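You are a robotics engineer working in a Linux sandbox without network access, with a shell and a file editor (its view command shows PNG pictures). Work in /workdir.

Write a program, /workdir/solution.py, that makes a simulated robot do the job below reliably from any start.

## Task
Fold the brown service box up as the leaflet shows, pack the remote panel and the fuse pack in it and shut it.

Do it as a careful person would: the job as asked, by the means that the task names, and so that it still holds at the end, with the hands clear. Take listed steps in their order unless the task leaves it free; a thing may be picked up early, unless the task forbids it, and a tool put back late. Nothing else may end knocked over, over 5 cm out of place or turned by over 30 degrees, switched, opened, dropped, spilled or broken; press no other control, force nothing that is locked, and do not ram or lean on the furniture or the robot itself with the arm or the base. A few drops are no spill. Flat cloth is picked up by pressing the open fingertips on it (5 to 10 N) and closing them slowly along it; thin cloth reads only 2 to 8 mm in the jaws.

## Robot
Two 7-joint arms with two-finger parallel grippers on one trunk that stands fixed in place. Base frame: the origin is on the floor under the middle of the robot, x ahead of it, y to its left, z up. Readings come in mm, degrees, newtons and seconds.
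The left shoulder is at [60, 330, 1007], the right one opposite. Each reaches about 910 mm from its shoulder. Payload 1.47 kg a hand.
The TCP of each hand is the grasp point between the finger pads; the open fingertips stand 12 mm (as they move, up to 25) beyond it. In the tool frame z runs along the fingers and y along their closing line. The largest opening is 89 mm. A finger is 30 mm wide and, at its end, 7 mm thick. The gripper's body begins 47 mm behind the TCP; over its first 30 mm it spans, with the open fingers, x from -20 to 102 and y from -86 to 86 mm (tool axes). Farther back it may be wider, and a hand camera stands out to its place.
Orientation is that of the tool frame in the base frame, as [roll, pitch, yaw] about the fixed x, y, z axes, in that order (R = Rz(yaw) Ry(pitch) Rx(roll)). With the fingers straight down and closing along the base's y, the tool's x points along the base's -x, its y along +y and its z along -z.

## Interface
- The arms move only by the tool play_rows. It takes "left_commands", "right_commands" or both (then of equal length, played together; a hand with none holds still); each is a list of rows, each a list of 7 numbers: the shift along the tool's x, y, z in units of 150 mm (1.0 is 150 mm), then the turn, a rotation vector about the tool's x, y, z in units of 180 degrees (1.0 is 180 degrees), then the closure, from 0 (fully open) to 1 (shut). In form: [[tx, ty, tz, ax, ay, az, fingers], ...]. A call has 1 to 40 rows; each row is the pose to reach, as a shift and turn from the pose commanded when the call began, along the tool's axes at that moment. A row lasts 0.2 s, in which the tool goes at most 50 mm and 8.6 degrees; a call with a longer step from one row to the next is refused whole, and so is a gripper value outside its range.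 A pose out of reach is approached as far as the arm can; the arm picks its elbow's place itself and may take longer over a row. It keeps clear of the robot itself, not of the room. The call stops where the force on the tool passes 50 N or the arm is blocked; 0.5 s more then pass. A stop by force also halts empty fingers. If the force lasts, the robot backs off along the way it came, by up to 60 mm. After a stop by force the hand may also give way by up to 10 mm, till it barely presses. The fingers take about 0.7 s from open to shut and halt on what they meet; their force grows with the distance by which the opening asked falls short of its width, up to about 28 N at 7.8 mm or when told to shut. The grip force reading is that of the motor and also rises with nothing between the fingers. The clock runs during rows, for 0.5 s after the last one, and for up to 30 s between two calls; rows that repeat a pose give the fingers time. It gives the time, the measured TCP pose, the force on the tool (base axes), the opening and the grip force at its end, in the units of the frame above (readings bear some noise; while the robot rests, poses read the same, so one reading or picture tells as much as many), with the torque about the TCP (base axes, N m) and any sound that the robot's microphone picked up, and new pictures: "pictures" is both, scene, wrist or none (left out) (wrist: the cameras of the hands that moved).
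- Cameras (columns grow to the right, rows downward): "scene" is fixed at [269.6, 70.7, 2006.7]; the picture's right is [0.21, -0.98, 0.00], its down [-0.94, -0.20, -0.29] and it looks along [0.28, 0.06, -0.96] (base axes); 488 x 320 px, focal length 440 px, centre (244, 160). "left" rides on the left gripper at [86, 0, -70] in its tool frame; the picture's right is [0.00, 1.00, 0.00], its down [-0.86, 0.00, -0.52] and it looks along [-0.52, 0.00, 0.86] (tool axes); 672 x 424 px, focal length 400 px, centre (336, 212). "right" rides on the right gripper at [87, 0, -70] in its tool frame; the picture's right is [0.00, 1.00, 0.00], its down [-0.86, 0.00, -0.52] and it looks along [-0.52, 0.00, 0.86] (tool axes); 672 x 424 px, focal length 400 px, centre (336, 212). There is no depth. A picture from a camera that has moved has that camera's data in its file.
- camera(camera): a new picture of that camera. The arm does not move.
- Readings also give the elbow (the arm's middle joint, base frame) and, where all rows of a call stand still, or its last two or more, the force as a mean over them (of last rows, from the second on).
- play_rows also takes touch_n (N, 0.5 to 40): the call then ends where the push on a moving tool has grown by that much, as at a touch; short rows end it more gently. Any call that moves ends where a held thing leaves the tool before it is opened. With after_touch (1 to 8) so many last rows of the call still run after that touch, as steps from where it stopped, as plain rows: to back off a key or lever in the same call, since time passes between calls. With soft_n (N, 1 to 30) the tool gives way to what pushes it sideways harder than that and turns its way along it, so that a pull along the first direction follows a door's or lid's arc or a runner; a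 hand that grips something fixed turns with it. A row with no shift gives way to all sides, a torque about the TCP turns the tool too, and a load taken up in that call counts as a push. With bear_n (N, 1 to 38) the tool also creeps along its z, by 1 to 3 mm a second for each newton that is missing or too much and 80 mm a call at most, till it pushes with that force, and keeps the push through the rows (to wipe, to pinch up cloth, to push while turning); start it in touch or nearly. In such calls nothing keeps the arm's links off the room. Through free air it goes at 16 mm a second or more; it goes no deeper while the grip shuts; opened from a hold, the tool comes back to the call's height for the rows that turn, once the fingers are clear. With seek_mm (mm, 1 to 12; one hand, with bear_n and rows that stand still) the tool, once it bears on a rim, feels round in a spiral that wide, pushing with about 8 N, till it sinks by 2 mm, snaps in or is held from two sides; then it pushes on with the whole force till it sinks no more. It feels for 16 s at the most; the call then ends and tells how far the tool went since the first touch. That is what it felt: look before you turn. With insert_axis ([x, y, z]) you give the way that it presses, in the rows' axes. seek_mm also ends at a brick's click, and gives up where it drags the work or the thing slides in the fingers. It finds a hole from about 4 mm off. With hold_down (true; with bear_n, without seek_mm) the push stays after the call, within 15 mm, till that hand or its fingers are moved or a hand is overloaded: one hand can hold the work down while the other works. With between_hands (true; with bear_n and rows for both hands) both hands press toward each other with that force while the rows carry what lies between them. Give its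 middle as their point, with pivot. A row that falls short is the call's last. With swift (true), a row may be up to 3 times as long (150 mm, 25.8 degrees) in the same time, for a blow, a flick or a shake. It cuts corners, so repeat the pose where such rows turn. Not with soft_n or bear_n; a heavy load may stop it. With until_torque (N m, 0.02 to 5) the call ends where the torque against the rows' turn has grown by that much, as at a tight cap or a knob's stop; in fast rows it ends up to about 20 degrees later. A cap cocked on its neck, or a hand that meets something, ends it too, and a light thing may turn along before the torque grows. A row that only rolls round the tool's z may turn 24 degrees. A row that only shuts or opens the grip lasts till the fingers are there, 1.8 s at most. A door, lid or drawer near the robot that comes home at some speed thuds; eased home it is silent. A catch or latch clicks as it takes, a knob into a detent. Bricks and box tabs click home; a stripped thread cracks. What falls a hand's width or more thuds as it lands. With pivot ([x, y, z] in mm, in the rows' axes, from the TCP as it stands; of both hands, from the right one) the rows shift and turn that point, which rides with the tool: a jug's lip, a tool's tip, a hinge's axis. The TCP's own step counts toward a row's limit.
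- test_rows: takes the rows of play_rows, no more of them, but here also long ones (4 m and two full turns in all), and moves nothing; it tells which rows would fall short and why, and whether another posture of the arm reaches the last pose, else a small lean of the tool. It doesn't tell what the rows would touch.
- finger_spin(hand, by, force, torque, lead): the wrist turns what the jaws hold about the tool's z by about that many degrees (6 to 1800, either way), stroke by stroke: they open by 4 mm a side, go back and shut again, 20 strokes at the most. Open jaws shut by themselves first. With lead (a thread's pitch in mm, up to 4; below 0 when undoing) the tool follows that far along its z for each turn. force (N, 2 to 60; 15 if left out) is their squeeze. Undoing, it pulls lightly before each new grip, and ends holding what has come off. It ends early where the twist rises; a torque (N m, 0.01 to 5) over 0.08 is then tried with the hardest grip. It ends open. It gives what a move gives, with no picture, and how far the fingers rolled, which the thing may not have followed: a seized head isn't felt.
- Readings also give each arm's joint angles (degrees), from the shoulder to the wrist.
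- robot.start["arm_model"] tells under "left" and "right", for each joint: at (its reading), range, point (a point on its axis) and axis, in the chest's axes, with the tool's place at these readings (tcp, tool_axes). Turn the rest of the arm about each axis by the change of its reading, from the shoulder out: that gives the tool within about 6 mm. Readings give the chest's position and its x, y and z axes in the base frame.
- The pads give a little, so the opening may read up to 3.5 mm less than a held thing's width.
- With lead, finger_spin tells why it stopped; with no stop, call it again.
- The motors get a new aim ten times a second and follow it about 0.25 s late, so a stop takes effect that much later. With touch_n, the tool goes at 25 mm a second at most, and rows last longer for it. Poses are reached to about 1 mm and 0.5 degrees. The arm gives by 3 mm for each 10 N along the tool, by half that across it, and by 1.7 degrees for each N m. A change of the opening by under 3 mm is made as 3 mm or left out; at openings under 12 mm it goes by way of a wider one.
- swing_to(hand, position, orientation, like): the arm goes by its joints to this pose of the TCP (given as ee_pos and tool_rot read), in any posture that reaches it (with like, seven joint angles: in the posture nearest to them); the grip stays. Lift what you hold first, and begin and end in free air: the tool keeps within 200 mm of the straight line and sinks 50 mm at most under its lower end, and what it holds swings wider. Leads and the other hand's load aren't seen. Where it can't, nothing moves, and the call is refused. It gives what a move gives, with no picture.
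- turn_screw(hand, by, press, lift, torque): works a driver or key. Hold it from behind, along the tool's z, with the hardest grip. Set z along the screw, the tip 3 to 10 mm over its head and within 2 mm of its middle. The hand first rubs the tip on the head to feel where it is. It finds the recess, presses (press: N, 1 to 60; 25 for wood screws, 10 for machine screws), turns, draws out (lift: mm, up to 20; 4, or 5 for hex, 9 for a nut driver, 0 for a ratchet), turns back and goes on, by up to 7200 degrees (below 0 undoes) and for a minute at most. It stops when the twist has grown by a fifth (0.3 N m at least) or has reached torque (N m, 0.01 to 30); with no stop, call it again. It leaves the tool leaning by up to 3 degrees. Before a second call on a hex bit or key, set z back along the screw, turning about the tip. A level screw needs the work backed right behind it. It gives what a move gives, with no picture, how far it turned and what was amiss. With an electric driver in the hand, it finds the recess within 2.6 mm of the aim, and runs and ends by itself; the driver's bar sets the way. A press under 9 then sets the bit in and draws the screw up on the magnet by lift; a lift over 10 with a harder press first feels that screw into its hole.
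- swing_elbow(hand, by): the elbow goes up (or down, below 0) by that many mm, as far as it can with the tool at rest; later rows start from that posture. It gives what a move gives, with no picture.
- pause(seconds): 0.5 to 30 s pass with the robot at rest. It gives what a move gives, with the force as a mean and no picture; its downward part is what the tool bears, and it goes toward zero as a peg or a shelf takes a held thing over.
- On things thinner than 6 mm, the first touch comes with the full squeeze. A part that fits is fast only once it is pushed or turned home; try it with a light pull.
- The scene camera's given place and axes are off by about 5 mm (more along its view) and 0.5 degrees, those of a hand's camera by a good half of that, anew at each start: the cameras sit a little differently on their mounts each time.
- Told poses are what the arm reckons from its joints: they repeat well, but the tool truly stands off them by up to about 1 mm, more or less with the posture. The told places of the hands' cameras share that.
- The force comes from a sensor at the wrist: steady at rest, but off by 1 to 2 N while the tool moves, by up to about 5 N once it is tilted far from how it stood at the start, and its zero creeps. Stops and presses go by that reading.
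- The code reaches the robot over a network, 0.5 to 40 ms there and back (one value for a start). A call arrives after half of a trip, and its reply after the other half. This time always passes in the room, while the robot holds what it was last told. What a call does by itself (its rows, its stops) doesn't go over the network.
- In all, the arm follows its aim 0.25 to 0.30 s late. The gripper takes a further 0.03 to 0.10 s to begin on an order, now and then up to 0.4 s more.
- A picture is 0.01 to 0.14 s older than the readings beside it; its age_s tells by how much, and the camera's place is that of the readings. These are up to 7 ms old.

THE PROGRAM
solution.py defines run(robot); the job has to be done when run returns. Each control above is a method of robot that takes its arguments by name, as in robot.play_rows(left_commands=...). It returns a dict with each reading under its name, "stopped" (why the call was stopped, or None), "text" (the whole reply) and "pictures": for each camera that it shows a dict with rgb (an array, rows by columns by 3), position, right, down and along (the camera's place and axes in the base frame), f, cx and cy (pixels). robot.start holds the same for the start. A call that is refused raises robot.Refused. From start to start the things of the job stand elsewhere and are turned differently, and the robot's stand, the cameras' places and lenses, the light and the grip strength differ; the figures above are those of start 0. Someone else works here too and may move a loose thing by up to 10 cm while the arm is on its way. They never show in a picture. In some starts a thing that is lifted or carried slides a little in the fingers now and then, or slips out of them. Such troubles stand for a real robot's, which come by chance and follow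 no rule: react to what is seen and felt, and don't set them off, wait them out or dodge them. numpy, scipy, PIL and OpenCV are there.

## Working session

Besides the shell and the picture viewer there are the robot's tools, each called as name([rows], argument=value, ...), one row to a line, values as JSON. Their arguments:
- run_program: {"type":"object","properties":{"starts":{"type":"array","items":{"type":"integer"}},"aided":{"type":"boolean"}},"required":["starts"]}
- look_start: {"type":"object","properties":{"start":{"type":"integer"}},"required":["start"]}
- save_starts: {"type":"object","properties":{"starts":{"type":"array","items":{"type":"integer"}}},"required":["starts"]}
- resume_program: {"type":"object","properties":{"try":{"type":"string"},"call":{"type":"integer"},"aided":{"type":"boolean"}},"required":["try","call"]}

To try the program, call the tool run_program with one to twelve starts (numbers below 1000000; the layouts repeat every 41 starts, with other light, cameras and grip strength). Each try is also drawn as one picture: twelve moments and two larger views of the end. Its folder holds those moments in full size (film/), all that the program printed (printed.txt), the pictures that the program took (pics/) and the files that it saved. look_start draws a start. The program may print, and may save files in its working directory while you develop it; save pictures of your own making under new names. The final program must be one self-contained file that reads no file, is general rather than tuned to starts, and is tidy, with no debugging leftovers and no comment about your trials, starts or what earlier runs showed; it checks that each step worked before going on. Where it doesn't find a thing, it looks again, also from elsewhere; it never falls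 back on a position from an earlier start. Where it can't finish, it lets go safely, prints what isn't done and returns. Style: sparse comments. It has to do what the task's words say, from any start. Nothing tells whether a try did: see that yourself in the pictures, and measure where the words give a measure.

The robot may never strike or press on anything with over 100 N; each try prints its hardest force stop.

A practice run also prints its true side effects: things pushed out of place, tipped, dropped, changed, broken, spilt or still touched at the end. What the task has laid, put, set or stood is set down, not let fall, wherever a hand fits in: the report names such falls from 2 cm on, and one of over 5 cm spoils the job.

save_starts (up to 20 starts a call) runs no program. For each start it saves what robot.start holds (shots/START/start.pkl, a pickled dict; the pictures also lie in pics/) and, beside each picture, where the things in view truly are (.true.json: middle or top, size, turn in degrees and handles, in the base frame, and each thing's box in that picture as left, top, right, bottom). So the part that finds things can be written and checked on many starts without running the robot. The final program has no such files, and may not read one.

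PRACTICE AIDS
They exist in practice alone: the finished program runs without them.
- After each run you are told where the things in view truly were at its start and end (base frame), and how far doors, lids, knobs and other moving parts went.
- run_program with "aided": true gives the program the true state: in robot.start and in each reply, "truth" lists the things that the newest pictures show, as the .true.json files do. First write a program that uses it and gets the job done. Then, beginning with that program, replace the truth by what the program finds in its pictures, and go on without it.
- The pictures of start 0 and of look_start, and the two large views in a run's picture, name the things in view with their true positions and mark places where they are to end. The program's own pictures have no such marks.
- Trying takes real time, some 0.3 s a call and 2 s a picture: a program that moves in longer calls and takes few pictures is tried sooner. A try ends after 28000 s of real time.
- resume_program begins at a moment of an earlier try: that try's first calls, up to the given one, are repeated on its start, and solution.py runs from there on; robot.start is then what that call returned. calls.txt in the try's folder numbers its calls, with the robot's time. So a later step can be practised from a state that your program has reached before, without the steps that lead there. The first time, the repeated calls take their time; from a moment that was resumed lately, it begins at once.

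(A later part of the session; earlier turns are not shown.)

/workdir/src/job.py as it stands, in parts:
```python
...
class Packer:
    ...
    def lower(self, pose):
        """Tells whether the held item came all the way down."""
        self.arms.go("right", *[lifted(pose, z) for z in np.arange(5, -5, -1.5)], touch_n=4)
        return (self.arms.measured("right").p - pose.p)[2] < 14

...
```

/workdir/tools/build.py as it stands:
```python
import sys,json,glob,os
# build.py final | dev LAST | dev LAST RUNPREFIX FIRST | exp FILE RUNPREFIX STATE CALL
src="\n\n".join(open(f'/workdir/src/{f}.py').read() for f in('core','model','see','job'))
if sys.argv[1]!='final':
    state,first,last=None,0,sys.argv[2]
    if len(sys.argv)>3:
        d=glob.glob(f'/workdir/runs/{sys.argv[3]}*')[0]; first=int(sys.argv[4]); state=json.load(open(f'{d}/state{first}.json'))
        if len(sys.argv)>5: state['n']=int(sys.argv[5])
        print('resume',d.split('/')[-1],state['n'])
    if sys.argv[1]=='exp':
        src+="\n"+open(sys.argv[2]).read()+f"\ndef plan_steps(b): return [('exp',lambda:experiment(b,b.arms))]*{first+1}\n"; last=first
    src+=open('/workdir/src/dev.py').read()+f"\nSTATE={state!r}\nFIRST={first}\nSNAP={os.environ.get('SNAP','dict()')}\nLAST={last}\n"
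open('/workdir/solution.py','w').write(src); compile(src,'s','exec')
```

```bash
cd /workdir && sed -i 's/pose.p)\[2\] < 14$/pose.p)[2] < 17/' src/job.py && python3 tools/build.py final && awk 'length>120{print FILENAME": "FNR": "length}' src/{core,model,see,job}.py; python3 -m pyflakes solution.py 2>&1 | head; python3 - <<'E'
import re,ast
s=open('/workdir/solution.py').read()
t=ast.parse(s)
names=[n.name for n in ast.walk(t) if isinstance(n,(ast.FunctionDef,ast.ClassDef))]+re.findall(r'^ *([A-Z_]{2,}) =',s,re.M)
print([n for n in set(names) if len(re.findall(r'\b'+n+r'\b',s))<2])
print(len(s.split('\n')), [l.strip() for l in s.split('\n') if '#' in l])
E
python3 tools/build.py dev 99
```

```text
src/job.py: 485: 121
python3.13: No module named pyflakes
['run']
1519 ["# Where the middle of the base may lie: between two depths behind the table's edge, and if possible beyond an x.", '# An early touch may be on the card. If a new look shows the box where it was, it is taken for the table.', '# Sides pulled past upright would get under the wall top and jam it.', '# Only friction holds the lid, so it must not be let spring.']
```

run_program(starts=[98,104,106,108,109,110,113,114,119,120], aided=true)

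```text
start 98: the program ran to its end; ended at 772 s after 297 calls; force stops 0; side effects: none; picture: runs/065_start98/film.png
truly, at the start (base frame, mm): brown service box middle [492.0, 310.0, 741.0], turned 165.0 degrees; remote panel middle [773.0, -111.0, 751.0], turned 111.0 degrees; brown service box inside top [492.0, 309.0, 743.0], turned 165.0 degrees; fuse pack middle [599.0, -67.0, 752.0], turned 14.0 degrees; brown service box front wall middle [520.0, 413.0, 741.0], turned to -0.0 degrees (shut 90.0, open 0.0); brown service box wall top middle [528.0, 440.0, 741.0], turned to -0.0 degrees (shut 90.0, open 0.0); brown service box inner wall middle [535.0, 466.0, 741.0], turned to 0.0 degrees (shut 90.0, open 0.0); brown service box left front ear middle [623.0, 386.0, 741.0], turned to -0.0 degrees (shut 90.0, open 0.0); brown service box right front ear middle [418.0, 442.0, 741.0], turned to -0.0 degrees (shut 90.0, open 0.0); brown service box left side middle [595.0, 282.0, 741.0], turned to -0.0 degrees (shut 90.0, open 0.0); brown service box right side middle [390.0, 338.0, 741.0], turned to 0.0 degrees (shut 90.0, open 0.0); brown service box back wall middle [464.0, 208.0, 741.0], turned to -0.0 degrees (shut 90.0, open 0.0); brown service box left back ear middle [566.0, 180.0, 741.0], turned to 0.0 degrees (shut 90.0, open 0.0); brown service box right back ear middle [362.0, 236.0, 741.0], turned to 0.0 degrees (shut 90.0, open 0.0); brown service box lid middle [437.0, 110.0, 741.0], turned to 0.0 degrees (shut 90.0, open 0.0); brown service box left lid wing middle [529.0, 82.0, 741.0], turned to 0.0 degrees (shut 90.0, open 0.0)
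truly, at the end (base frame, mm): brown service box wall top middle [478.0, 36.0, 791.0], turned to 83.2 degrees (shut 90.0, open 0.0); brown service box front wall middle [478.0, 40.0, 766.0], turned to 89.5 degrees (shut 90.0, open 0.0); brown service box inner wall middle [478.0, 32.0, 767.0], turned to 95.9 degrees (shut 90.0, open 0.0); brown service box lid flap middle [478.0, 29.0, 764.0], turned to 87.6 degrees (shut 90.0, open 0.0); brown service box left side middle [565.0, -36.0, 766.0], turned to 89.5 degrees (shut 90.0, open 0.0); brown service box left lid wing middle [561.0, -39.0, 769.0], turned to 87.8 degrees (shut 90.0, open 0.0); brown service box lid middle [484.0, -47.0, 787.0], turned to 92.6 degrees (shut 90.0, open 0.0); brown service box back wall middle [489.0, -124.0, 766.0], turned to 89.7 degrees (shut 90.0, open 0.0); brown service box right side middle [402.0, -48.0, 766.0], turned to 89.5 degrees (shut 90.0, open 0.0); box leaflet middle [873.0, 283.0, 873.0], turned -102.0 degrees
truly, parts that move: brown service box front wall turns from 90 (shut) to 0 (open) degrees: -0 at the start, -0 to 90.5 on the way, 89.5 at the end; brown service box wall top turns from 90 (shut) to 0 (open) degrees: -0 at the start, -0 to 97.2 on the way, 83.2 at the end; brown service box inner wall turns from 90 (shut) to 0 (open) degrees: 0 at the start, 0 to 100.6 on the way, 95.9 at the end; brown service box left front ear turns from 90 (shut) to 0 (open) degrees: -0 at the start, -0.2 to 162.8 on the way, 89.6 at the end; brown service box right front ear turns from 90 (shut) to 0 (open) degrees: -0 at the start, -4.5 to 163.7 on the way, 89.6 at the end; brown service box left side turns from 90 (shut) to 0 (open) degrees: -0 at the start, -0 to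 132.4 on the way, 89.5 at the end; brown service box right side turns from 90 (shut) to 0 (open) degrees: 0 at the start, -2.3 to 137 on the way, 89.5 at the end; brown service box back wall turns from 90 (shut) to 0 (open) degrees: -0 at the start, -0.4 to 90.5 on the way, 89.7 at the end

start 104: the program ran to its end; ended at 748 s after 296 calls; force stops 0; side effects: none; picture: runs/065_start104/film.png
truly, at the start (base frame, mm): brown service box middle [565.0, 222.0, 741.0], turned 12.0 degrees; remote panel middle [534.0, -176.0, 751.0], turned -175.0 degrees; brown service box inside top [565.0, 223.0, 743.0], turned 12.0 degrees; fuse pack middle [735.0, -196.0, 752.0], turned 164.0 degrees; brown service box left back ear middle [439.0, 302.0, 741.0], turned to 0.0 degrees (shut 90.0, open 0.0); brown service box left side middle [461.0, 199.0, 741.0], turned to -0.0 degrees (shut 90.0, open 0.0); brown service box back wall middle [542.0, 325.0, 741.0], turned to -0.0 degrees (shut 90.0, open 0.0); brown service box left lid wing middle [426.0, 406.0, 741.0], turned to 0.0 degrees (shut 90.0, open 0.0); brown service box lid middle [520.0, 424.0, 741.0], turned to 0.0 degrees (shut 90.0, open 0.0); brown service box left front ear middle [485.0, 94.0, 741.0], turned to -0.0 degrees (shut 90.0, open 0.0); brown service box front wall middle [588.0, 118.0, 741.0], turned to -0.0 degrees (shut 90.0, open 0.0); brown service box right back ear middle [646.0, 348.0, 741.0], turned to 0.0 degrees (shut 90.0, open 0.0); brown service box right side middle [669.0, 245.0, 741.0], turned to -0.0 degrees (shut 90.0, open 0.0); brown service box wall top middle [594.0, 91.0, 741.0], turned to -0.0 degrees (shut 90.0, open 0.0); brown service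 box right lid wing middle [613.0, 448.0, 741.0], turned to 0.0 degrees (shut 90.0, open 0.0); brown service box lid flap middle [499.0, 518.0, 741.0], turned to 0.0 degrees (shut 90.0, open 0.0)
truly, at the end (base frame, mm): brown service box wall top middle [533.0, -46.0, 791.0], turned to 81.0 degrees (shut 90.0, open 0.0); brown service box front wall middle [533.0, -49.0, 766.0], turned to 89.5 degrees (shut 90.0, open 0.0); brown service box inner wall middle [532.0, -42.0, 767.0], turned to 98.0 degrees (shut 90.0, open 0.0); brown service box lid flap middle [532.0, -39.0, 764.0], turned to 87.3 degrees (shut 90.0, open 0.0); brown service box left back ear middle [468.0, 105.0, 766.0], turned to 92.5 degrees (shut 90.0, open 0.0); brown service box left side middle [446.0, 27.0, 766.0], turned to 89.6 degrees (shut 90.0, open 0.0); brown service box left lid wing middle [450.0, 30.0, 768.0], turned to 88.3 degrees (shut 90.0, open 0.0); brown service box lid middle [527.0, 37.0, 787.0], turned to 92.8 degrees (shut 90.0, open 0.0); brown service box back wall middle [522.0, 114.0, 766.0], turned to 89.6 degrees (shut 90.0, open 0.0); brown service box right side middle [609.0, 38.0, 766.0], turned to 89.6 degrees (shut 90.0, open 0.0)
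truly, parts that move: brown service box left back ear turns from 90 (shut) to 0 (open) degrees: 0 at the start, -1.4 to 161.4 on the way, 92.5 at the end; brown service box left side turns from 90 (shut) to 0 (open) degrees: -0 at the start, -2.3 to 135 on the way, 89.6 at the end; brown service box back wall turns from 90 (shut) to 0 (open) degrees: -0 at the start, -0.5 to 90.5 on the way, 89.6 at the end; brown service box left lid wing turns from 90 (shut) to 0 (open) degrees: 0 at the start, 0 to 170.6 on the way, 88.3 at the end; brown service box lid turns from 90 (shut) to 0 (open) degrees: 0 at the start, -2.7 to 92.8 on the way, 92.8 at the end; brown service box left front ear turns from 90 (shut) to 0 (open) degrees: -0 at the start, -1.4 to 160.8 on the way, 89.6 at the end; brown service box front wall turns from 90 (shut) to 0 (open) degrees: -0 at the start, -0 to 90.5 on the way, 89.5 at the end; brown service box right back ear turns from 90 (shut) to 0 (open) degrees: 0 at the start, -0.2 to 160.7 on the way, 92.5 at the end

start 106: the program ran to its end; ended at 795 s after 321 calls; force stops 0; side effects: none; picture: runs/065_start106/film.png
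truly, at the start (base frame, mm): brown service box middle [457.0, 256.0, 741.0], turned 31.0 degrees; remote panel middle [581.0, -88.0, 751.0], turned -128.0 degrees; brown service box inside top [456.0, 257.0, 743.0], turned 31.0 degrees; fuse pack middle [652.0, 64.0, 752.0], turned -135.0 degrees; brown service box back wall middle [402.0, 346.0, 741.0], turned to -0.0 degrees (shut 90.0, open 0.0); brown service box right back ear middle [493.0, 401.0, 741.0], turned to 0.0 degrees (shut 90.0, open 0.0); brown service box right side middle [548.0, 311.0, 741.0], turned to -0.0 degrees (shut 90.0, open 0.0); brown service box left front ear middle [422.0, 109.0, 741.0], turned to -0.0 degrees (shut 90.0, open 0.0); brown service box left back ear middle [312.0, 291.0, 741.0], turned to 0.0 degrees (shut 90.0, open 0.0); brown service box left side middle [366.0, 201.0, 741.0], turned to 0.0 degrees (shut 90.0, open 0.0); brown service box inner wall middle [541.0, 117.0, 741.0], turned to 0.0 degrees (shut 90.0, open 0.0); brown service box lid middle [350.0, 433.0, 741.0], turned to -0.0 degrees (shut 90.0, open 0.0); brown service box front wall middle [512.0, 165.0, 741.0], turned to -0.0 degrees (shut 90.0, open 0.0); brown service box right lid wing middle [430.0, 485.0, 741.0], turned to 0.0 degrees (shut 90.0, open 0.0); brown service box wall top middle [527.0, 141.0, 741.0], turned to -0.0 degrees (shut 90.0, open 0.0); brown service box right front ear middle [603.0, 219.0, 741.0], turned to -0.0 degrees (shut 90.0, open 0.0)
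truly, at the end (base frame, mm): brown service box middle [470.0, 85.0, 741.0], turned 4.0 degrees; brown service box wall top middle [476.0, 7.0, 791.0], turned to 81.4 degrees (shut 90.0, open 0.0); brown service box front wall middle [476.0, 4.0, 766.0], turned to 89.5 degrees (shut 90.0, open 0.0); brown service box inner wall middle [475.0, 11.0, 767.0], turned to 97.7 degrees (shut 90.0, open 0.0); brown service box lid flap middle [475.0, 15.0, 767.0], turned to 85.9 degrees (shut 90.0, open 0.0); brown service box right back ear middle [519.0, 168.0, 766.0], turned to 89.4 degrees (shut 90.0, open 0.0); brown service box right lid wing middle [547.0, 95.0, 770.0], turned to 88.3 degrees (shut 90.0, open 0.0); brown service box right side middle [552.0, 91.0, 766.0], turned to 89.6 degrees (shut 90.0, open 0.0); brown service box lid middle [470.0, 93.0, 789.0], turned to 93.8 degrees (shut 90.0, open 0.0); brown service box back wall middle [464.0, 168.0, 766.0], turned to 87.5 degrees (shut 90.0, open 0.0); box leaflet middle [816.0, 232.0, 873.0], turned -81.0 degrees; brown service box left side middle [389.0, 80.0, 766.0], turned to 89.6 degrees (shut 90.0, open 0.0)
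truly, parts that move: brown service box back wall turns from 90 (shut) to 0 (open) degrees: -0 at the start, -0.2 to 90.5 on the way, 87.5 at the end; brown service box right back ear turns from 90 (shut) to 0 (open) degrees: 0 at the start, 0 to 159.6 on the way, 89.4 at the end; brown service box right side turns from 90 (shut) to 0 (open) degrees: -0 at the start, -0 to 133 on the way, 89.6 at the end; brown service box left front ear turns from 90 (shut) to 0 (open) degrees: -0 at the start, -2.5 to 159.7 on the way, 89.6 at the end; brown service box left back ear turns from 90 (shut) to 0 (open) degrees: 0 at the start, -2.5 to 163 on the way, 90.1 at the end; brown service box left side turns from 90 (shut) to 0 (open) degrees: 0 at the start, -2.2 to 135.8 on the way, 89.6 at the end; brown service box inner wall turns from 90 (shut) to 0 (open) degrees: 0 at the start, 0 to 107.6 on the way, 97.7 at the end; brown service box lid turns from 90 (shut) to 0 (open) degrees: -0 at the start, -2.7 to 93.8 on the way, 93.8 at the end

start 108: the program ran to its end; ended at 723 s after 287 calls; force stops 0; side effects: none; picture: runs/065_start108/film.png
truly, at the start (base frame, mm): brown service box middle [554.0, 333.0, 741.0], turned 4.0 degrees; remote panel middle [505.0, 60.0, 751.0], turned -113.0 degrees; brown service box inside top [554.0, 334.0, 743.0], turned 4.0 degrees; fuse pack middle [651.0, -84.0, 752.0], turned -30.0 degrees; brown service box left side middle [448.0, 325.0, 741.0], turned to -0.0 degrees (shut 90.0, open 0.0); brown service box left back ear middle [441.0, 431.0, 741.0], turned to 0.0 degrees (shut 90.0, open 0.0); brown service box left front ear middle [456.0, 218.0, 741.0], turned to -0.0 degrees (shut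 90.0, open 0.0); brown service box back wall middle [546.0, 439.0, 741.0], turned to -0.0 degrees (shut 90.0, open 0.0); brown service box left lid wing middle [443.0, 536.0, 741.0], turned to 0.0 degrees (shut 90.0, open 0.0); brown service box front wall middle [562.0, 227.0, 741.0], turned to -0.0 degrees (shut 90.0, open 0.0); brown service box wall top middle [564.0, 199.0, 741.0], turned to -0.0 degrees (shut 90.0, open 0.0); brown service box lid middle [539.0, 540.0, 741.0], turned to 0.0 degrees (shut 90.0, open 0.0); brown service box inner wall middle [566.0, 172.0, 741.0], turned to 0.0 degrees (shut 90.0, open 0.0); brown service box right side middle [660.0, 340.0, 741.0], turned to -0.0 degrees (shut 90.0, open 0.0); brown service box right back ear middle [652.0, 446.0, 741.0], turned to 0.0 degrees (shut 90.0, open 0.0); brown service box right front ear middle [668.0, 233.0, 741.0], turned to -0.0 degrees (shut 90.0, open 0.0)
truly, at the end (base frame, mm): brown service box wall top middle [485.0, 3.0, 791.0], turned to 81.6 degrees (shut 90.0, open 0.0); brown service box front wall middle [485.0, -1.0, 766.0], turned to 89.5 degrees (shut 90.0, open 0.0); brown service box inner wall middle [485.0, 6.0, 767.0], turned to 97.5 degrees (shut 90.0, open 0.0); brown service box lid flap middle [485.0, 10.0, 764.0], turned to 87.3 degrees (shut 90.0, open 0.0); brown service box right side middle [563.0, 85.0, 766.0], turned to 89.6 degrees (shut 90.0, open 0.0); brown service box right lid wing middle [559.0, 87.0, 768.0], turned to 87.9 degrees (shut 90.0, open 0.0); brown service box lid middle [482.0, 86.0, 787.0], turned to 92.8 degrees (shut 90.0, open 0.0); brown service box back wall middle [478.0, 163.0, 766.0], turned to 89.6 degrees (shut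 90.0, open 0.0); box leaflet middle [871.0, 256.0, 873.0], turned -73.0 degrees; brown service box left side middle [400.0, 77.0, 766.0], turned to 89.6 degrees (shut 90.0, open 0.0)
truly, parts that move: brown service box left side turns from 90 (shut) to 0 (open) degrees: -0 at the start, -3.9 to 134.7 on the way, 89.6 at the end; brown service box left back ear turns from 90 (shut) to 0 (open) degrees: 0 at the start, -1 to 163 on the way, 92.5 at the end; brown service box left front ear turns from 90 (shut) to 0 (open) degrees: -0 at the start, -1 to 159.7 on the way, 89.6 at the end; brown service box back wall turns from 90 (shut) to 0 (open) degrees: -0 at the start, -0.5 to 90.5 on the way, 89.6 at the end; brown service box left lid wing turns from 90 (shut) to 0 (open) degrees: 0 at the start, 0 to 165.7 on the way, 87.9 at the end; brown service box front wall turns from 90 (shut) to 0 (open) degrees: -0 at the start, -0 to 90.5 on the way, 89.5 at the end; brown service box wall top turns from 90 (shut) to 0 (open) degrees: -0 at the start, -0 to 97.8 on the way, 81.6 at the end; brown service box lid turns from 90 (shut) to 0 (open) degrees: 0 at the start, -2.7 to 92.8 on the way, 92.8 at the end

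start 109: the program ran to its end; ended at 708 s after 275 calls; force stops 0; side effects: none; picture: runs/065_start109/film.png
truly, at the start (base frame, mm): brown service box middle [623.0, 234.0, 741.0], turned 11.0 degrees; remote panel middle [735.0, 9.0, 751.0], turned 154.0 degrees; brown service box inside top [623.0, 235.0, 743.0], turned 11.0 degrees; fuse pack middle [744.0, -103.0, 752.0], turned -65.0 degrees; brown service box left side middle [519.0, 213.0, 741.0], turned to -0.0 degrees (shut 90.0, open 0.0); brown service box left back ear middle [498.0, 316.0, 741.0], turned to 0.0 degrees (shut 90.0, open 0.0); brown service box left front ear middle [541.0, 107.0, 741.0], turned to -0.0 degrees (shut 90.0, open 0.0); brown service box left lid wing middle [487.0, 421.0, 741.0], turned to 0.0 degrees (shut 90.0, open 0.0); brown service box back wall middle [602.0, 338.0, 741.0], turned to -0.0 degrees (shut 90.0, open 0.0); brown service box front wall middle [644.0, 129.0, 741.0], turned to -0.0 degrees (shut 90.0, open 0.0); brown service box lid middle [582.0, 437.0, 741.0], turned to 0.0 degrees (shut 90.0, open 0.0); brown service box wall top middle [650.0, 102.0, 741.0], turned to -0.0 degrees (shut 90.0, open 0.0); brown service box inner wall middle [655.0, 75.0, 741.0], turned to 0.0 degrees (shut 90.0, open 0.0)
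truly, at the end (base frame, mm): brown service box wall top middle [579.0, -104.0, 791.0], turned to 80.8 degrees (shut 90.0, open 0.0); brown service box front wall middle [579.0, -107.0, 766.0], turned to 89.5 degrees (shut 90.0, open 0.0); brown service box inner wall middle [579.0, -100.0, 767.0], turned to 98.3 degrees (shut 90.0, open 0.0); brown service box lid flap middle [579.0, -96.0, 764.0], turned to 87.7 degrees (shut 90.0, open 0.0); brown service box left side middle [495.0, -28.0, 766.0], turned to 89.6 degrees (shut 90.0, open 0.0); brown service box left lid wing middle [499.0, -25.0, 768.0], turned to 87.9 degrees (shut 90.0, open 0.0); brown service box back wall middle [574.0, 56.0, 766.0], turned to 90.0 degrees (shut 90.0, open 0.0); brown service box lid middle [576.0, -20.0, 787.0], turned to 92.5 degrees (shut 90.0, open 0.0); brown service box right side middle [658.0, -22.0, 766.0], turned to 89.6 degrees (shut 90.0, open 0.0)
truly, parts that move: brown service box left side turns from 90 (shut) to 0 (open) degrees: -0 at the start, -3.8 to 135.7 on the way, 89.6 at the end; brown service box left back ear turns from 90 (shut) to 0 (open) degrees: 0 at the start, -2.1 to 162.5 on the way, 93 at the end; brown service box left front ear turns from 90 (shut) to 0 (open) degrees: -0 at the start, -2.2 to 163.1 on the way, 89.6 at the end; brown service box left lid wing turns from 90 (shut) to 0 (open) degrees: 0 at the start, 0 to 165.8 on the way, 87.9 at the end; brown service box back wall turns from 90 (shut) to 0 (open) degrees: -0 at the start, -0.4 to 90.5 on the way, 90 at the end; brown service box front wall turns from 90 (shut) to 0 (open) degrees: -0 at the start, -0 to 90.1 on the way, 89.5 at the end; brown service box lid turns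 from 90 (shut) to 0 (open) degrees: 0 at the start, -2.8 to 92.5 on the way, 92.5 at the end; brown service box wall top turns from 90 (shut) to 0 (open) degrees: -0 at the start, -0 to 97.5 on the way, 80.8 at the end

start 110: the program ran to its end; ended at 803 s after 323 calls; force stops 0; side effects: none; picture: runs/065_start110/film.png
truly, at the start (base frame, mm): brown service box middle [593.0, 200.0, 741.0], turned 171.0 degrees; remote panel middle [666.0, -291.0, 751.0], turned -175.0 degrees; brown service box inside top [592.0, 199.0, 743.0], turned 171.0 degrees; fuse pack middle [455.0, -206.0, 752.0], turned -57.0 degrees; brown service box right side middle [488.0, 217.0, 741.0], turned to -0.0 degrees (shut 90.0, open 0.0); brown service box right front ear middle [505.0, 323.0, 741.0], turned to -0.0 degrees (shut 90.0, open 0.0); brown service box right back ear middle [471.0, 112.0, 741.0], turned to 0.0 degrees (shut 90.0, open 0.0); brown service box front wall middle [609.0, 305.0, 741.0], turned to -0.0 degrees (shut 90.0, open 0.0); brown service box back wall middle [576.0, 95.0, 741.0], turned to -0.0 degrees (shut 90.0, open 0.0); brown service box wall top middle [614.0, 333.0, 741.0], turned to -0.0 degrees (shut 90.0, open 0.0); brown service box inner wall middle [618.0, 360.0, 741.0], turned to 0.0 degrees (shut 90.0, open 0.0); brown service box right lid wing middle [465.0, 7.0, 741.0], turned to 0.0 degrees (shut 90.0, open 0.0); brown service box left side middle [698.0, 184.0, 741.0], turned to -0.0 degrees (shut 90.0, open 0.0); brown service box lid middle [560.0, -4.0, 741.0], turned to 0.0 degrees (shut 90.0, open 0.0); brown service box left front ear middle [714.0, 290.0, 741.0], turned to -0.0 degrees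 (shut 90.0, open 0.0); brown service box left back ear middle [681.0, 79.0, 741.0], turned to 0.0 degrees (shut 90.0, open 0.0)
truly, at the end (base frame, mm): brown service box wall top middle [484.0, 20.0, 791.0], turned to 80.0 degrees (shut 90.0, open 0.0); brown service box front wall middle [484.0, 23.0, 766.0], turned to 89.5 degrees (shut 90.0, open 0.0); brown service box inner wall middle [484.0, 16.0, 768.0], turned to 99.1 degrees (shut 90.0, open 0.0); brown service box lid flap middle [484.0, 12.0, 764.0], turned to 87.3 degrees (shut 90.0, open 0.0); brown service box left side middle [563.0, -62.0, 766.0], turned to 89.6 degrees (shut 90.0, open 0.0); brown service box left lid wing middle [559.0, -65.0, 768.0], turned to 87.9 degrees (shut 90.0, open 0.0); brown service box back wall middle [478.0, -141.0, 766.0], turned to 89.6 degrees (shut 90.0, open 0.0); brown service box lid middle [481.0, -64.0, 787.0], turned to 92.8 degrees (shut 90.0, open 0.0); box leaflet middle [864.0, -7.0, 873.0], turned -106.0 degrees; brown service box right side middle [399.0, -56.0, 766.0], turned to 89.6 degrees (shut 90.0, open 0.0)
truly, parts that move: brown service box right side turns from 90 (shut) to 0 (open) degrees: -0 at the start, -2.4 to 135.2 on the way, 89.6 at the end; brown service box right front ear turns from 90 (shut) to 0 (open) degrees: -0 at the start, -1.5 to 161.1 on the way, 89.6 at the end; brown service box right back ear turns from 90 (shut) to 0 (open) degrees: 0 at the start, -1.5 to 159.8 on the way, 92.5 at the end; brown service box front wall turns from 90 (shut) to 0 (open) degrees: -0 at the start, -0 to 90.5 on the way, 89.5 at the end; brown service box back wall turns from 90 (shut) to 0 (open) degrees: -0 at the start, -0.5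 to 90.5 on the way, 89.6 at the end; brown service box wall top turns from 90 (shut) to 0 (open) degrees: -0 at the start, -0 to 97.2 on the way, 80 at the end; brown service box inner wall turns from 90 (shut) to 0 (open) degrees: 0 at the start, 0 to 109.2 on the way, 99.1 at the end; brown service box right lid wing turns from 90 (shut) to 0 (open) degrees: 0 at the start, 0 to 167.8 on the way, 87.9 at the end

start 113: the program ran to its end; ended at 759 s after 296 calls; force stops 0; side effects: none; picture: runs/065_start113/film.png
truly, at the start (base frame, mm): brown service box middle [618.0, 229.0, 741.0], turned 167.0 degrees; remote panel middle [510.0, -140.0, 751.0], turned 134.0 degrees; brown service box inside top [618.0, 227.0, 743.0], turned 167.0 degrees; fuse pack middle [732.0, -112.0, 752.0], turned -117.0 degrees; brown service box lid flap middle [552.0, -68.0, 741.0], turned to 0.0 degrees (shut 90.0, open 0.0); brown service box right back ear middle [492.0, 149.0, 741.0], turned to 0.0 degrees (shut 90.0, open 0.0); brown service box right side middle [515.0, 252.0, 741.0], turned to -0.0 degrees (shut 90.0, open 0.0); brown service box right lid wing middle [479.0, 44.0, 741.0], turned to 0.0 degrees (shut 90.0, open 0.0); brown service box lid middle [573.0, 26.0, 741.0], turned to 0.0 degrees (shut 90.0, open 0.0); brown service box right front ear middle [538.0, 357.0, 741.0], turned to -0.0 degrees (shut 90.0, open 0.0); brown service box back wall middle [595.0, 125.0, 741.0], turned to -0.0 degrees (shut 90.0, open 0.0); brown service box left lid wing middle [666.0, 2.0, 741.0], turned to 0.0 degrees (shut 90.0, open 0.0); brown service box front wall middle [642.0, 332.0, 741.0], turned to -0.0 degrees (shut 90.0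, open 0.0); brown service box wall top middle [648.0, 359.0, 741.0], turned to -0.0 degrees (shut 90.0, open 0.0); brown service box inner wall middle [654.0, 386.0, 741.0], turned to 0.0 degrees (shut 90.0, open 0.0); brown service box left back ear middle [699.0, 102.0, 741.0], turned to 0.0 degrees (shut 90.0, open 0.0)
truly, at the end (base frame, mm): brown service box wall top middle [510.0, 53.0, 791.0], turned to 82.2 degrees (shut 90.0, open 0.0); brown service box front wall middle [510.0, 57.0, 766.0], turned to 89.5 degrees (shut 90.0, open 0.0); brown service box inner wall middle [510.0, 50.0, 767.0], turned to 96.9 degrees (shut 90.0, open 0.0); brown service box lid flap middle [510.0, 46.0, 764.0], turned to 87.2 degrees (shut 90.0, open 0.0); brown service box left side middle [586.0, -31.0, 766.0], turned to 89.6 degrees (shut 90.0, open 0.0); brown service box left lid wing middle [582.0, -33.0, 768.0], turned to 87.9 degrees (shut 90.0, open 0.0); brown service box back wall middle [499.0, -106.0, 766.0], turned to 89.6 degrees (shut 90.0, open 0.0); brown service box lid middle [504.0, -30.0, 787.0], turned to 92.9 degrees (shut 90.0, open 0.0); brown service box right side middle [423.0, -19.0, 766.0], turned to 89.6 degrees (shut 90.0, open 0.0); box leaflet middle [939.0, 210.0, 873.0], turned -82.0 degrees
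truly, parts that move: brown service box lid flap turns from 90 (shut) to 0 (open) degrees: 0 at the start, 0 to 125.1 on the way, 87.2 at the end; brown service box right back ear turns from 90 (shut) to 0 (open) degrees: 0 at the start, -2.4 to 160.3 on the way, 92.4 at the end; brown service box right side turns from 90 (shut) to 0 (open) degrees: -0 at the start, -3.5 to 135.9 on the way, 89.6 at the end; brown service box right lid wing turns from 90 (shut) to 0 (open) degrees: 0 at the start, 0 to 166.5 on the way, 87.9 at the end; brown service box lid turns from 90 (shut) to 0 (open) degrees: 0 at the start, -2.7 to 92.9 on the way, 92.9 at the end; brown service box right front ear turns from 90 (shut) to 0 (open) degrees: -0 at the start, -2.4 to 160.7 on the way, 89.6 at the end; brown service box back wall turns from 90 (shut) to 0 (open) degrees: -0 at the start, -0.3 to 90.5 on the way, 89.6 at the end; brown service box left lid wing turns from 90 (shut) to 0 (open) degrees: 0 at the start, 0 to 167.3 on the way, 87.9 at the end

start 114: the program ran to its end; ended at 744 s after 293 calls; force stops 0; side effects: none; picture: runs/065_start114/film.png
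truly, at the start (base frame, mm): brown service box middle [577.0, 283.0, 741.0], turned 33.0 degrees; remote panel middle [614.0, -201.0, 751.0], turned 163.0 degrees; brown service box inside top [576.0, 285.0, 743.0], turned 33.0 degrees; fuse pack middle [654.0, 2.0, 752.0], turned -37.0 degrees; brown service box left side middle [488.0, 226.0, 741.0], turned to 0.0 degrees (shut 90.0, open 0.0); brown service box left back ear middle [431.0, 314.0, 741.0], turned to 0.0 degrees (shut 90.0, open 0.0); brown service box left front ear middle [546.0, 135.0, 741.0], turned to -0.0 degrees (shut 90.0, open 0.0); brown service box left lid wing middle [382.0, 408.0, 741.0], turned to 0.0 degrees (shut 90.0, open 0.0); brown service box back wall middle [519.0, 373.0, 741.0], turned to -0.0 degrees (shut 90.0, open 0.0); brown service box front wall middle [635.0, 194.0, 741.0], turned to -0.0 degrees (shut 90.0, open 0.0); brown service box lid middle [464.0, 457.0, 741.0], turned to -0.0 degrees (shut 90.0, open 0.0); brown service box wall top middle [650.0, 171.0, 741.0], turned to -0.0 degrees (shut 90.0, open 0.0); brown service box inner wall middle [665.0, 148.0, 741.0], turned to 0.0 degrees (shut 90.0, open 0.0); brown service box right side middle [666.0, 341.0, 741.0], turned to -0.0 degrees (shut 90.0, open 0.0); brown service box right back ear middle [608.0, 430.0, 741.0], turned to 0.0 degrees (shut 90.0, open 0.0)
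truly, at the end (base frame, mm): brown service box wall top middle [551.0, -61.0, 791.0], turned to 80.6 degrees (shut 90.0, open 0.0); brown service box front wall middle [552.0, -64.0, 766.0], turned to 89.5 degrees (shut 90.0, open 0.0); brown service box inner wall middle [551.0, -57.0, 767.0], turned to 98.4 degrees (shut 90.0, open 0.0); brown service box lid flap middle [551.0, -54.0, 764.0], turned to 87.8 degrees (shut 90.0, open 0.0); brown service box left side middle [462.0, 8.0, 766.0], turned to 89.6 degrees (shut 90.0, open 0.0); brown service box left lid wing middle [465.0, 12.0, 768.0], turned to 87.9 degrees (shut 90.0, open 0.0); brown service box back wall middle [534.0, 98.0, 766.0], turned to 90.1 degrees (shut 90.0, open 0.0); brown service box lid middle [542.0, 22.0, 787.0], turned to 92.4 degrees (shut 90.0, open 0.0); brown service box right side middle [624.0, 26.0, 766.0], turned to 89.6 degrees (shut 90.0, open 0.0)
truly, parts that move: brown service box left side turns from 90 (shut) to 0 (open) degrees: 0 at the start, -2.6 to 135.6 on the way, 89.6 at the end; brown service box left back ear turns from 90 (shut) to 0 (open) degrees: 0 at the start, -2.1 to 160.2 on the way, 93.1 at the end; brown service box left front ear turns from 90 (shut) to 0 (open) degrees: -0 at the start, -2.2 to 163 on the way, 89.6 at the end; brown service box left lid wing turns from 90 (shut) to 0 (open) degrees: 0 at the start, 0 to 167.5 on the way, 87.9 at the end; brown service box back wall turns from 90 (shut) to 0 (open) degrees: -0 at the start, -0.3 to 90.5 on the way, 90.1 at the end; brown service box front wall turns from 90 (shut) to 0 (open) degrees: -0 at the start, -0 to 90.5 on the way, 89.5 at the end; brown service box lid turns from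 90 (shut) to 0 (open) degrees: -0 at the start, -2.7 to 92.4 on the way, 92.4 at the end; brown service box wall top turns from 90 (shut) to 0 (open) degrees: -0 at the start, -0 to 98.2 on the way, 80.6 at the end

start 119: the program ran to its end; ended at 699 s after 280 calls; force stops 0; side effects: none; picture: runs/065_start119/film.png
truly, at the start (base frame, mm): brown service box middle [552.0, 75.0, 741.0], turned 12.0 degrees; remote panel middle [585.0, -242.0, 751.0], turned 118.0 degrees; brown service box inside top [551.0, 77.0, 743.0], turned 12.0 degrees; fuse pack middle [838.0, -244.0, 752.0], turned 172.0 degrees; brown service box left back ear middle [427.0, 158.0, 741.0], turned to 0.0 degrees (shut 90.0, open 0.0); brown service box back wall middle [530.0, 179.0, 741.0], turned to -0.0 degrees (shut 90.0, open 0.0); brown service box left side middle [448.0, 54.0, 741.0], turned to -0.0 degrees (shut 90.0, open 0.0); brown service box left lid wing middle [416.0, 262.0, 741.0], turned to 0.0 degrees (shut 90.0, open 0.0); brown service box lid middle [510.0, 278.0, 741.0], turned to 0.0 degrees (shut 90.0, open 0.0); brown service box right back ear middle [634.0, 200.0, 741.0], turned to 0.0 degrees (shut 90.0, open 0.0); brown service box left front ear middle [469.0, -51.0, 741.0], turned to -0.0 degrees (shut 90.0, open 0.0); brown service box right side middle [656.0, 97.0, 741.0], turned to -0.0 degrees (shut 90.0, open 0.0); brown service box front wall middle [573.0, -29.0, 741.0], turned to -0.0 degrees (shut 90.0, open 0.0); brown service box wall top middle [579.0, -56.0, 741.0], turned to -0.0 degrees (shut 90.0, open 0.0); brown service box right lid wing middle [604.0, 301.0, 741.0], turned to 0.0 degrees (shut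 90.0, open 0.0); brown service box inner wall middle [584.0, -83.0, 741.0], turned to 0.0 degrees (shut 90.0, open 0.0)
truly, at the end (base frame, mm): brown service box wall top middle [491.0, -16.0, 791.0], turned to 80.4 degrees (shut 90.0, open 0.0); brown service box front wall middle [490.0, -20.0, 766.0], turned to 89.5 degrees (shut 90.0, open 0.0); brown service box inner wall middle [491.0, -12.0, 767.0], turned to 98.6 degrees (shut 90.0, open 0.0); brown service box lid flap middle [491.0, -9.0, 764.0], turned to 88.1 degrees (shut 90.0, open 0.0); brown service box right side middle [577.0, 58.0, 766.0], turned to 89.6 degrees (shut 90.0, open 0.0); brown service box right lid wing middle [573.0, 60.0, 768.0], turned to 87.9 degrees (shut 90.0, open 0.0); brown service box lid middle [495.0, 67.0, 787.0], turned to 92.2 degrees (shut 90.0, open 0.0); brown service box back wall middle [499.0, 143.0, 766.0], turned to 90.3 degrees (shut 90.0, open 0.0); brown service box left side middle [413.0, 67.0, 766.0], turned to 89.6 degrees (shut 90.0, open 0.0); box leaflet middle [874.0, 45.0, 873.0], turned -98.0 degrees
truly, parts that move: brown service box left back ear turns from 90 (shut) to 0 (open) degrees: 0 at the start, 0 to 161.9 on the way, 93.4 at the end; brown service box back wall turns from 90 (shut) to 0 (open) degrees: -0 at the start, -0.6 to 90.5 on the way, 90.3 at the end; brown service box left side turns from 90 (shut) to 0 (open) degrees: -0 at the start, -4.4 to 133.5 on the way, 89.6 at the end; brown service box left lid wing turns from 90 (shut) to 0 (open) degrees: 0 at the start, 0 to 166.6 on the way, 87.9 at the end; brown service box lid turns from 90 (shut) to 0 (open) degrees: 0 at the start, -2.7 to 92.2 on the way, 92.2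 at the end; brown service box right back ear turns from 90 (shut) to 0 (open) degrees: 0 at the start, -0.5 to 160.4 on the way, 93.4 at the end; brown service box left front ear turns from 90 (shut) to 0 (open) degrees: -0 at the start, -0 to 160.9 on the way, 89.6 at the end; brown service box right side turns from 90 (shut) to 0 (open) degrees: -0 at the start, -0 to 132.6 on the way, 89.6 at the end

start 120: the program ran to its end; ended at 729 s after 289 calls; force stops 0; side effects: none; picture: runs/065_start120/film.png
truly, at the start (base frame, mm): brown service box middle [559.0, 132.0, 741.0], turned -4.0 degrees; remote panel middle [511.0, -135.0, 751.0], turned 101.0 degrees; brown service box inside top [559.0, 133.0, 743.0], turned -4.0 degrees; fuse pack middle [682.0, -107.0, 752.0], turned -10.0 degrees; brown service box back wall middle [566.0, 238.0, 741.0], turned to -0.0 degrees (shut 90.0, open 0.0); brown service box left back ear middle [460.0, 244.0, 741.0], turned to 0.0 degrees (shut 90.0, open 0.0); brown service box lid middle [572.0, 339.0, 741.0], turned to 0.0 degrees (shut 90.0, open 0.0); brown service box right back ear middle [672.0, 231.0, 741.0], turned to 0.0 degrees (shut 90.0, open 0.0); brown service box left side middle [453.0, 139.0, 741.0], turned to -0.0 degrees (shut 90.0, open 0.0); brown service box left lid wing middle [477.0, 348.0, 741.0], turned to 0.0 degrees (shut 90.0, open 0.0); brown service box right side middle [665.0, 125.0, 741.0], turned to -0.0 degrees (shut 90.0, open 0.0); brown service box right lid wing middle [668.0, 336.0, 741.0], turned to 0.0 degrees (shut 90.0, open 0.0); brown service box front wall middle [552.0, 26.0, 741.0], turned to -0.0 degrees (shut 90.0, open 0.0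); brown service box lid flap middle [579.0, 435.0, 741.0], turned to 0.0 degrees (shut 90.0, open 0.0); brown service box left front ear middle [446.0, 31.0, 741.0], turned to -0.0 degrees (shut 90.0, open 0.0); brown service box wall top middle [551.0, -2.0, 741.0], turned to -0.0 degrees (shut 90.0, open 0.0)
truly, at the end (base frame, mm): brown service box wall top middle [481.0, -7.0, 791.0], turned to 83.8 degrees (shut 90.0, open 0.0); brown service box front wall middle [480.0, -10.0, 766.0], turned to 89.4 degrees (shut 90.0, open 0.0); brown service box inner wall middle [481.0, -3.0, 767.0], turned to 95.4 degrees (shut 90.0, open 0.0); brown service box lid flap middle [481.0, 0.0, 764.0], turned to 87.4 degrees (shut 90.0, open 0.0); brown service box right back ear middle [541.0, 146.0, 766.0], turned to 92.2 degrees (shut 90.0, open 0.0); brown service box right side middle [565.0, 68.0, 766.0], turned to 89.6 degrees (shut 90.0, open 0.0); brown service box right lid wing middle [562.0, 71.0, 768.0], turned to 87.9 degrees (shut 90.0, open 0.0); brown service box back wall middle [487.0, 153.0, 766.0], turned to 89.7 degrees (shut 90.0, open 0.0); brown service box lid middle [484.0, 77.0, 787.0], turned to 92.7 degrees (shut 90.0, open 0.0); brown service box left side middle [402.0, 75.0, 766.0], turned to 89.6 degrees (shut 90.0, open 0.0); box leaflet middle [915.0, 84.0, 873.0], turned -95.0 degrees
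truly, parts that move: brown service box back wall turns from 90 (shut) to 0 (open) degrees: -0 at the start, -0.3 to 90.5 on the way, 89.7 at the end; brown service box left back ear turns from 90 (shut) to 0 (open) degrees: 0 at the start, -3.3 to 160.3 on the way, 92.1 at the end; brown service box lid turns from 90 (shut) to 0 (open) degrees: 0 at the start, -2.7 to 92.7 on the way, 92.7 at the end; brown service box right back ear turns from 90 (shut) to 0 (open) degrees: 0 at the start, -0.4 to 160.5 on the way, 92.2 at the end; brown service box left side turns from 90 (shut) to 0 (open) degrees: -0 at the start, -2.8 to 136.4 on the way, 89.6 at the end; brown service box left lid wing turns from 90 (shut) to 0 (open) degrees: 0 at the start, 0 to 163 on the way, 87.9 at the end; brown service box right side turns from 90 (shut) to 0 (open) degrees: -0 at the start, -0 to 131.9 on the way, 89.6 at the end; brown service box right lid wing turns from 90 (shut) to 0 (open) degrees: 0 at the start, 0 to 162.2 on the way, 87.9 at the end
```

```bash
cd /workdir; tools/sum 065
```

```text
065_start104 1:0set/3.3pick 3:3push 10:3nip 13:2looks,drag 15:0set/2.0pick | END bw=89/90 lid=88/93 flap=69/87 Fw=88/88 Nw=82/88
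065_start106 1:0set/2.0pick 3:3push 6:2looks,drag 10:2looks,drag,3nip 13:2looks,drag 15:0set/3.0pick,LEFT THE TOOL | END bw=86/88 lid=89/94 flap=65/86 Fw=80/88 Nw=93/88
065_start108 1:0set/2.0pick 3:3push 4:q0.61 6:2looks,drag 10:4nip,LEFT THE TOOL 13:2looks,drag 15:0set/2.0pick | END bw=88/90 lid=88/93 flap=67/87 Fw=80/88 Nw=95/88
065_start109 1:0set/2.0pick 2:q0.8 3:3push 10:3nip 13:2looks,drag 15:0set/2.0pick | END bw=89/90 lid=86/92 flap=71/88 Fw=87/88 Nw=80/88
065_start110 1:0set/4.3pick,LEFT THE TOOL 3:4push 6:2looks,drag 10:3nip,LEFT THE TOOL 13:2looks,drag 15:0set/2.0pick | END bw=88/90 lid=87/93 flap=67/87 Fw=79/88 Nw=92/88
065_start113 1:0set/3.0pick 3:3push 10:3nip,LEFT THE TOOL 13:2looks,drag 15:0set/2.0pick | END bw=87/90 lid=87/93 flap=65/87 Fw=79/88 Nw=91/88
065_start114 1:0set/3.0pick,LEFT THE TOOL 3:3push 10:3nip,LEFT THE TOOL 13:2looks,drag 15:0set/2.0pick | END bw=89/90 lid=87/92 flap=69/88 Fw=88/88 Nw=80/88
065_start119 1:0set/2.0pick,LEFT THE TOOL 3:2push 10:4nip,LEFT THE TOOL 13:2looks,drag 14:q0.84 15:0set/2.0pick | END bw=87/90 lid=86/92 flap=68/88 Fw=80/88 Nw=85/88
065_start120 1:0set/2.0pick 3:3push 6:2looks,drag 10:3nip,LEFT THE TOOL 13:2looks,drag 15:0set/2.0pick | END bw=88/90 lid=87/93 flap=67/87 Fw=80/88 Nw=93/88
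065_start98 1:0set/2.0pick 3:3push,LEFT THE TOOL 6:2looks,drag 10:4nip,LEFT THE TOOL 13:2looks,drag 15:0set/2.0pick | END bw=89/90 lid=86/93 flap=68/88 Fw=80/88 Nw=87/88
```

```bash
cd /workdir && awk 'length > 120 {print FILENAME": "FNR": "length}' src/core.py src/model.py src/see.py src/job.py; sed -n 480,490p src/job.py; cat tools/build.py
```

```text
src/job.py: 485: 121
        self.lock_tabs()
        self.bench.box = box.folded({"wall top": 84, "inner wall": 96})
        self.let_go(*HANDS)

    def lock_tabs(self):
        """Rocking nips ease the tabs over the base, a stroke down sets them in their slots, a press clicks them home."""
        hand = self.bench.front_hand
        for _ in range(8):
            width = np.clip(self.arms.width(hand), 14, 24)
            nip = [self.astride(max(width - 90, -73.5), 8, lean, width - 10) for lean in (-4, -4, -2, 0, 2, 2)]
            self.arms.go(hand, *[self.astride(width - 83, 8, -4, width + 5)] * 2, *nip)
import sys,json,glob,os
# build.py final | dev LAST | dev LAST RUNPREFIX FIRST | exp FILE RUNPREFIX STATE CALL
src="\n\n".join(open(f'/workdir/src/{f}.py').read() for f in('core','model','see','job'))
if sys.argv[1]!='final':
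    state,first,last=None,0,sys.argv[2]
    if len(sys.argv)>3:
        d=glob.glob(f'/workdir/runs/{sys.argv[3]}*')[0]; first=int(sys.argv[4]); state=json.load(open(f'{d}/state{first}.json'))
        if len(sys.argv)>5: state['n']=int(sys.argv[5])
        print('resume',d.split('/')[-1],state['n'])
    if sys.argv[1]=='exp':
        src+="\n"+open(sys.argv[2]).read()+f"\ndef plan_steps(b): return [('exp',lambda:experiment(b,b.arms))]*{first+1}\n"; last=first
    src+=open('/workdir/src/dev.py').read()+f"\nSTATE={state!r}\nFIRST={first}\nSNAP={os.environ.get('SNAP','dict()')}\nLAST={last}\n"
open('/workdir/solution.py','w').write(src); compile(src,'s','exec')
```

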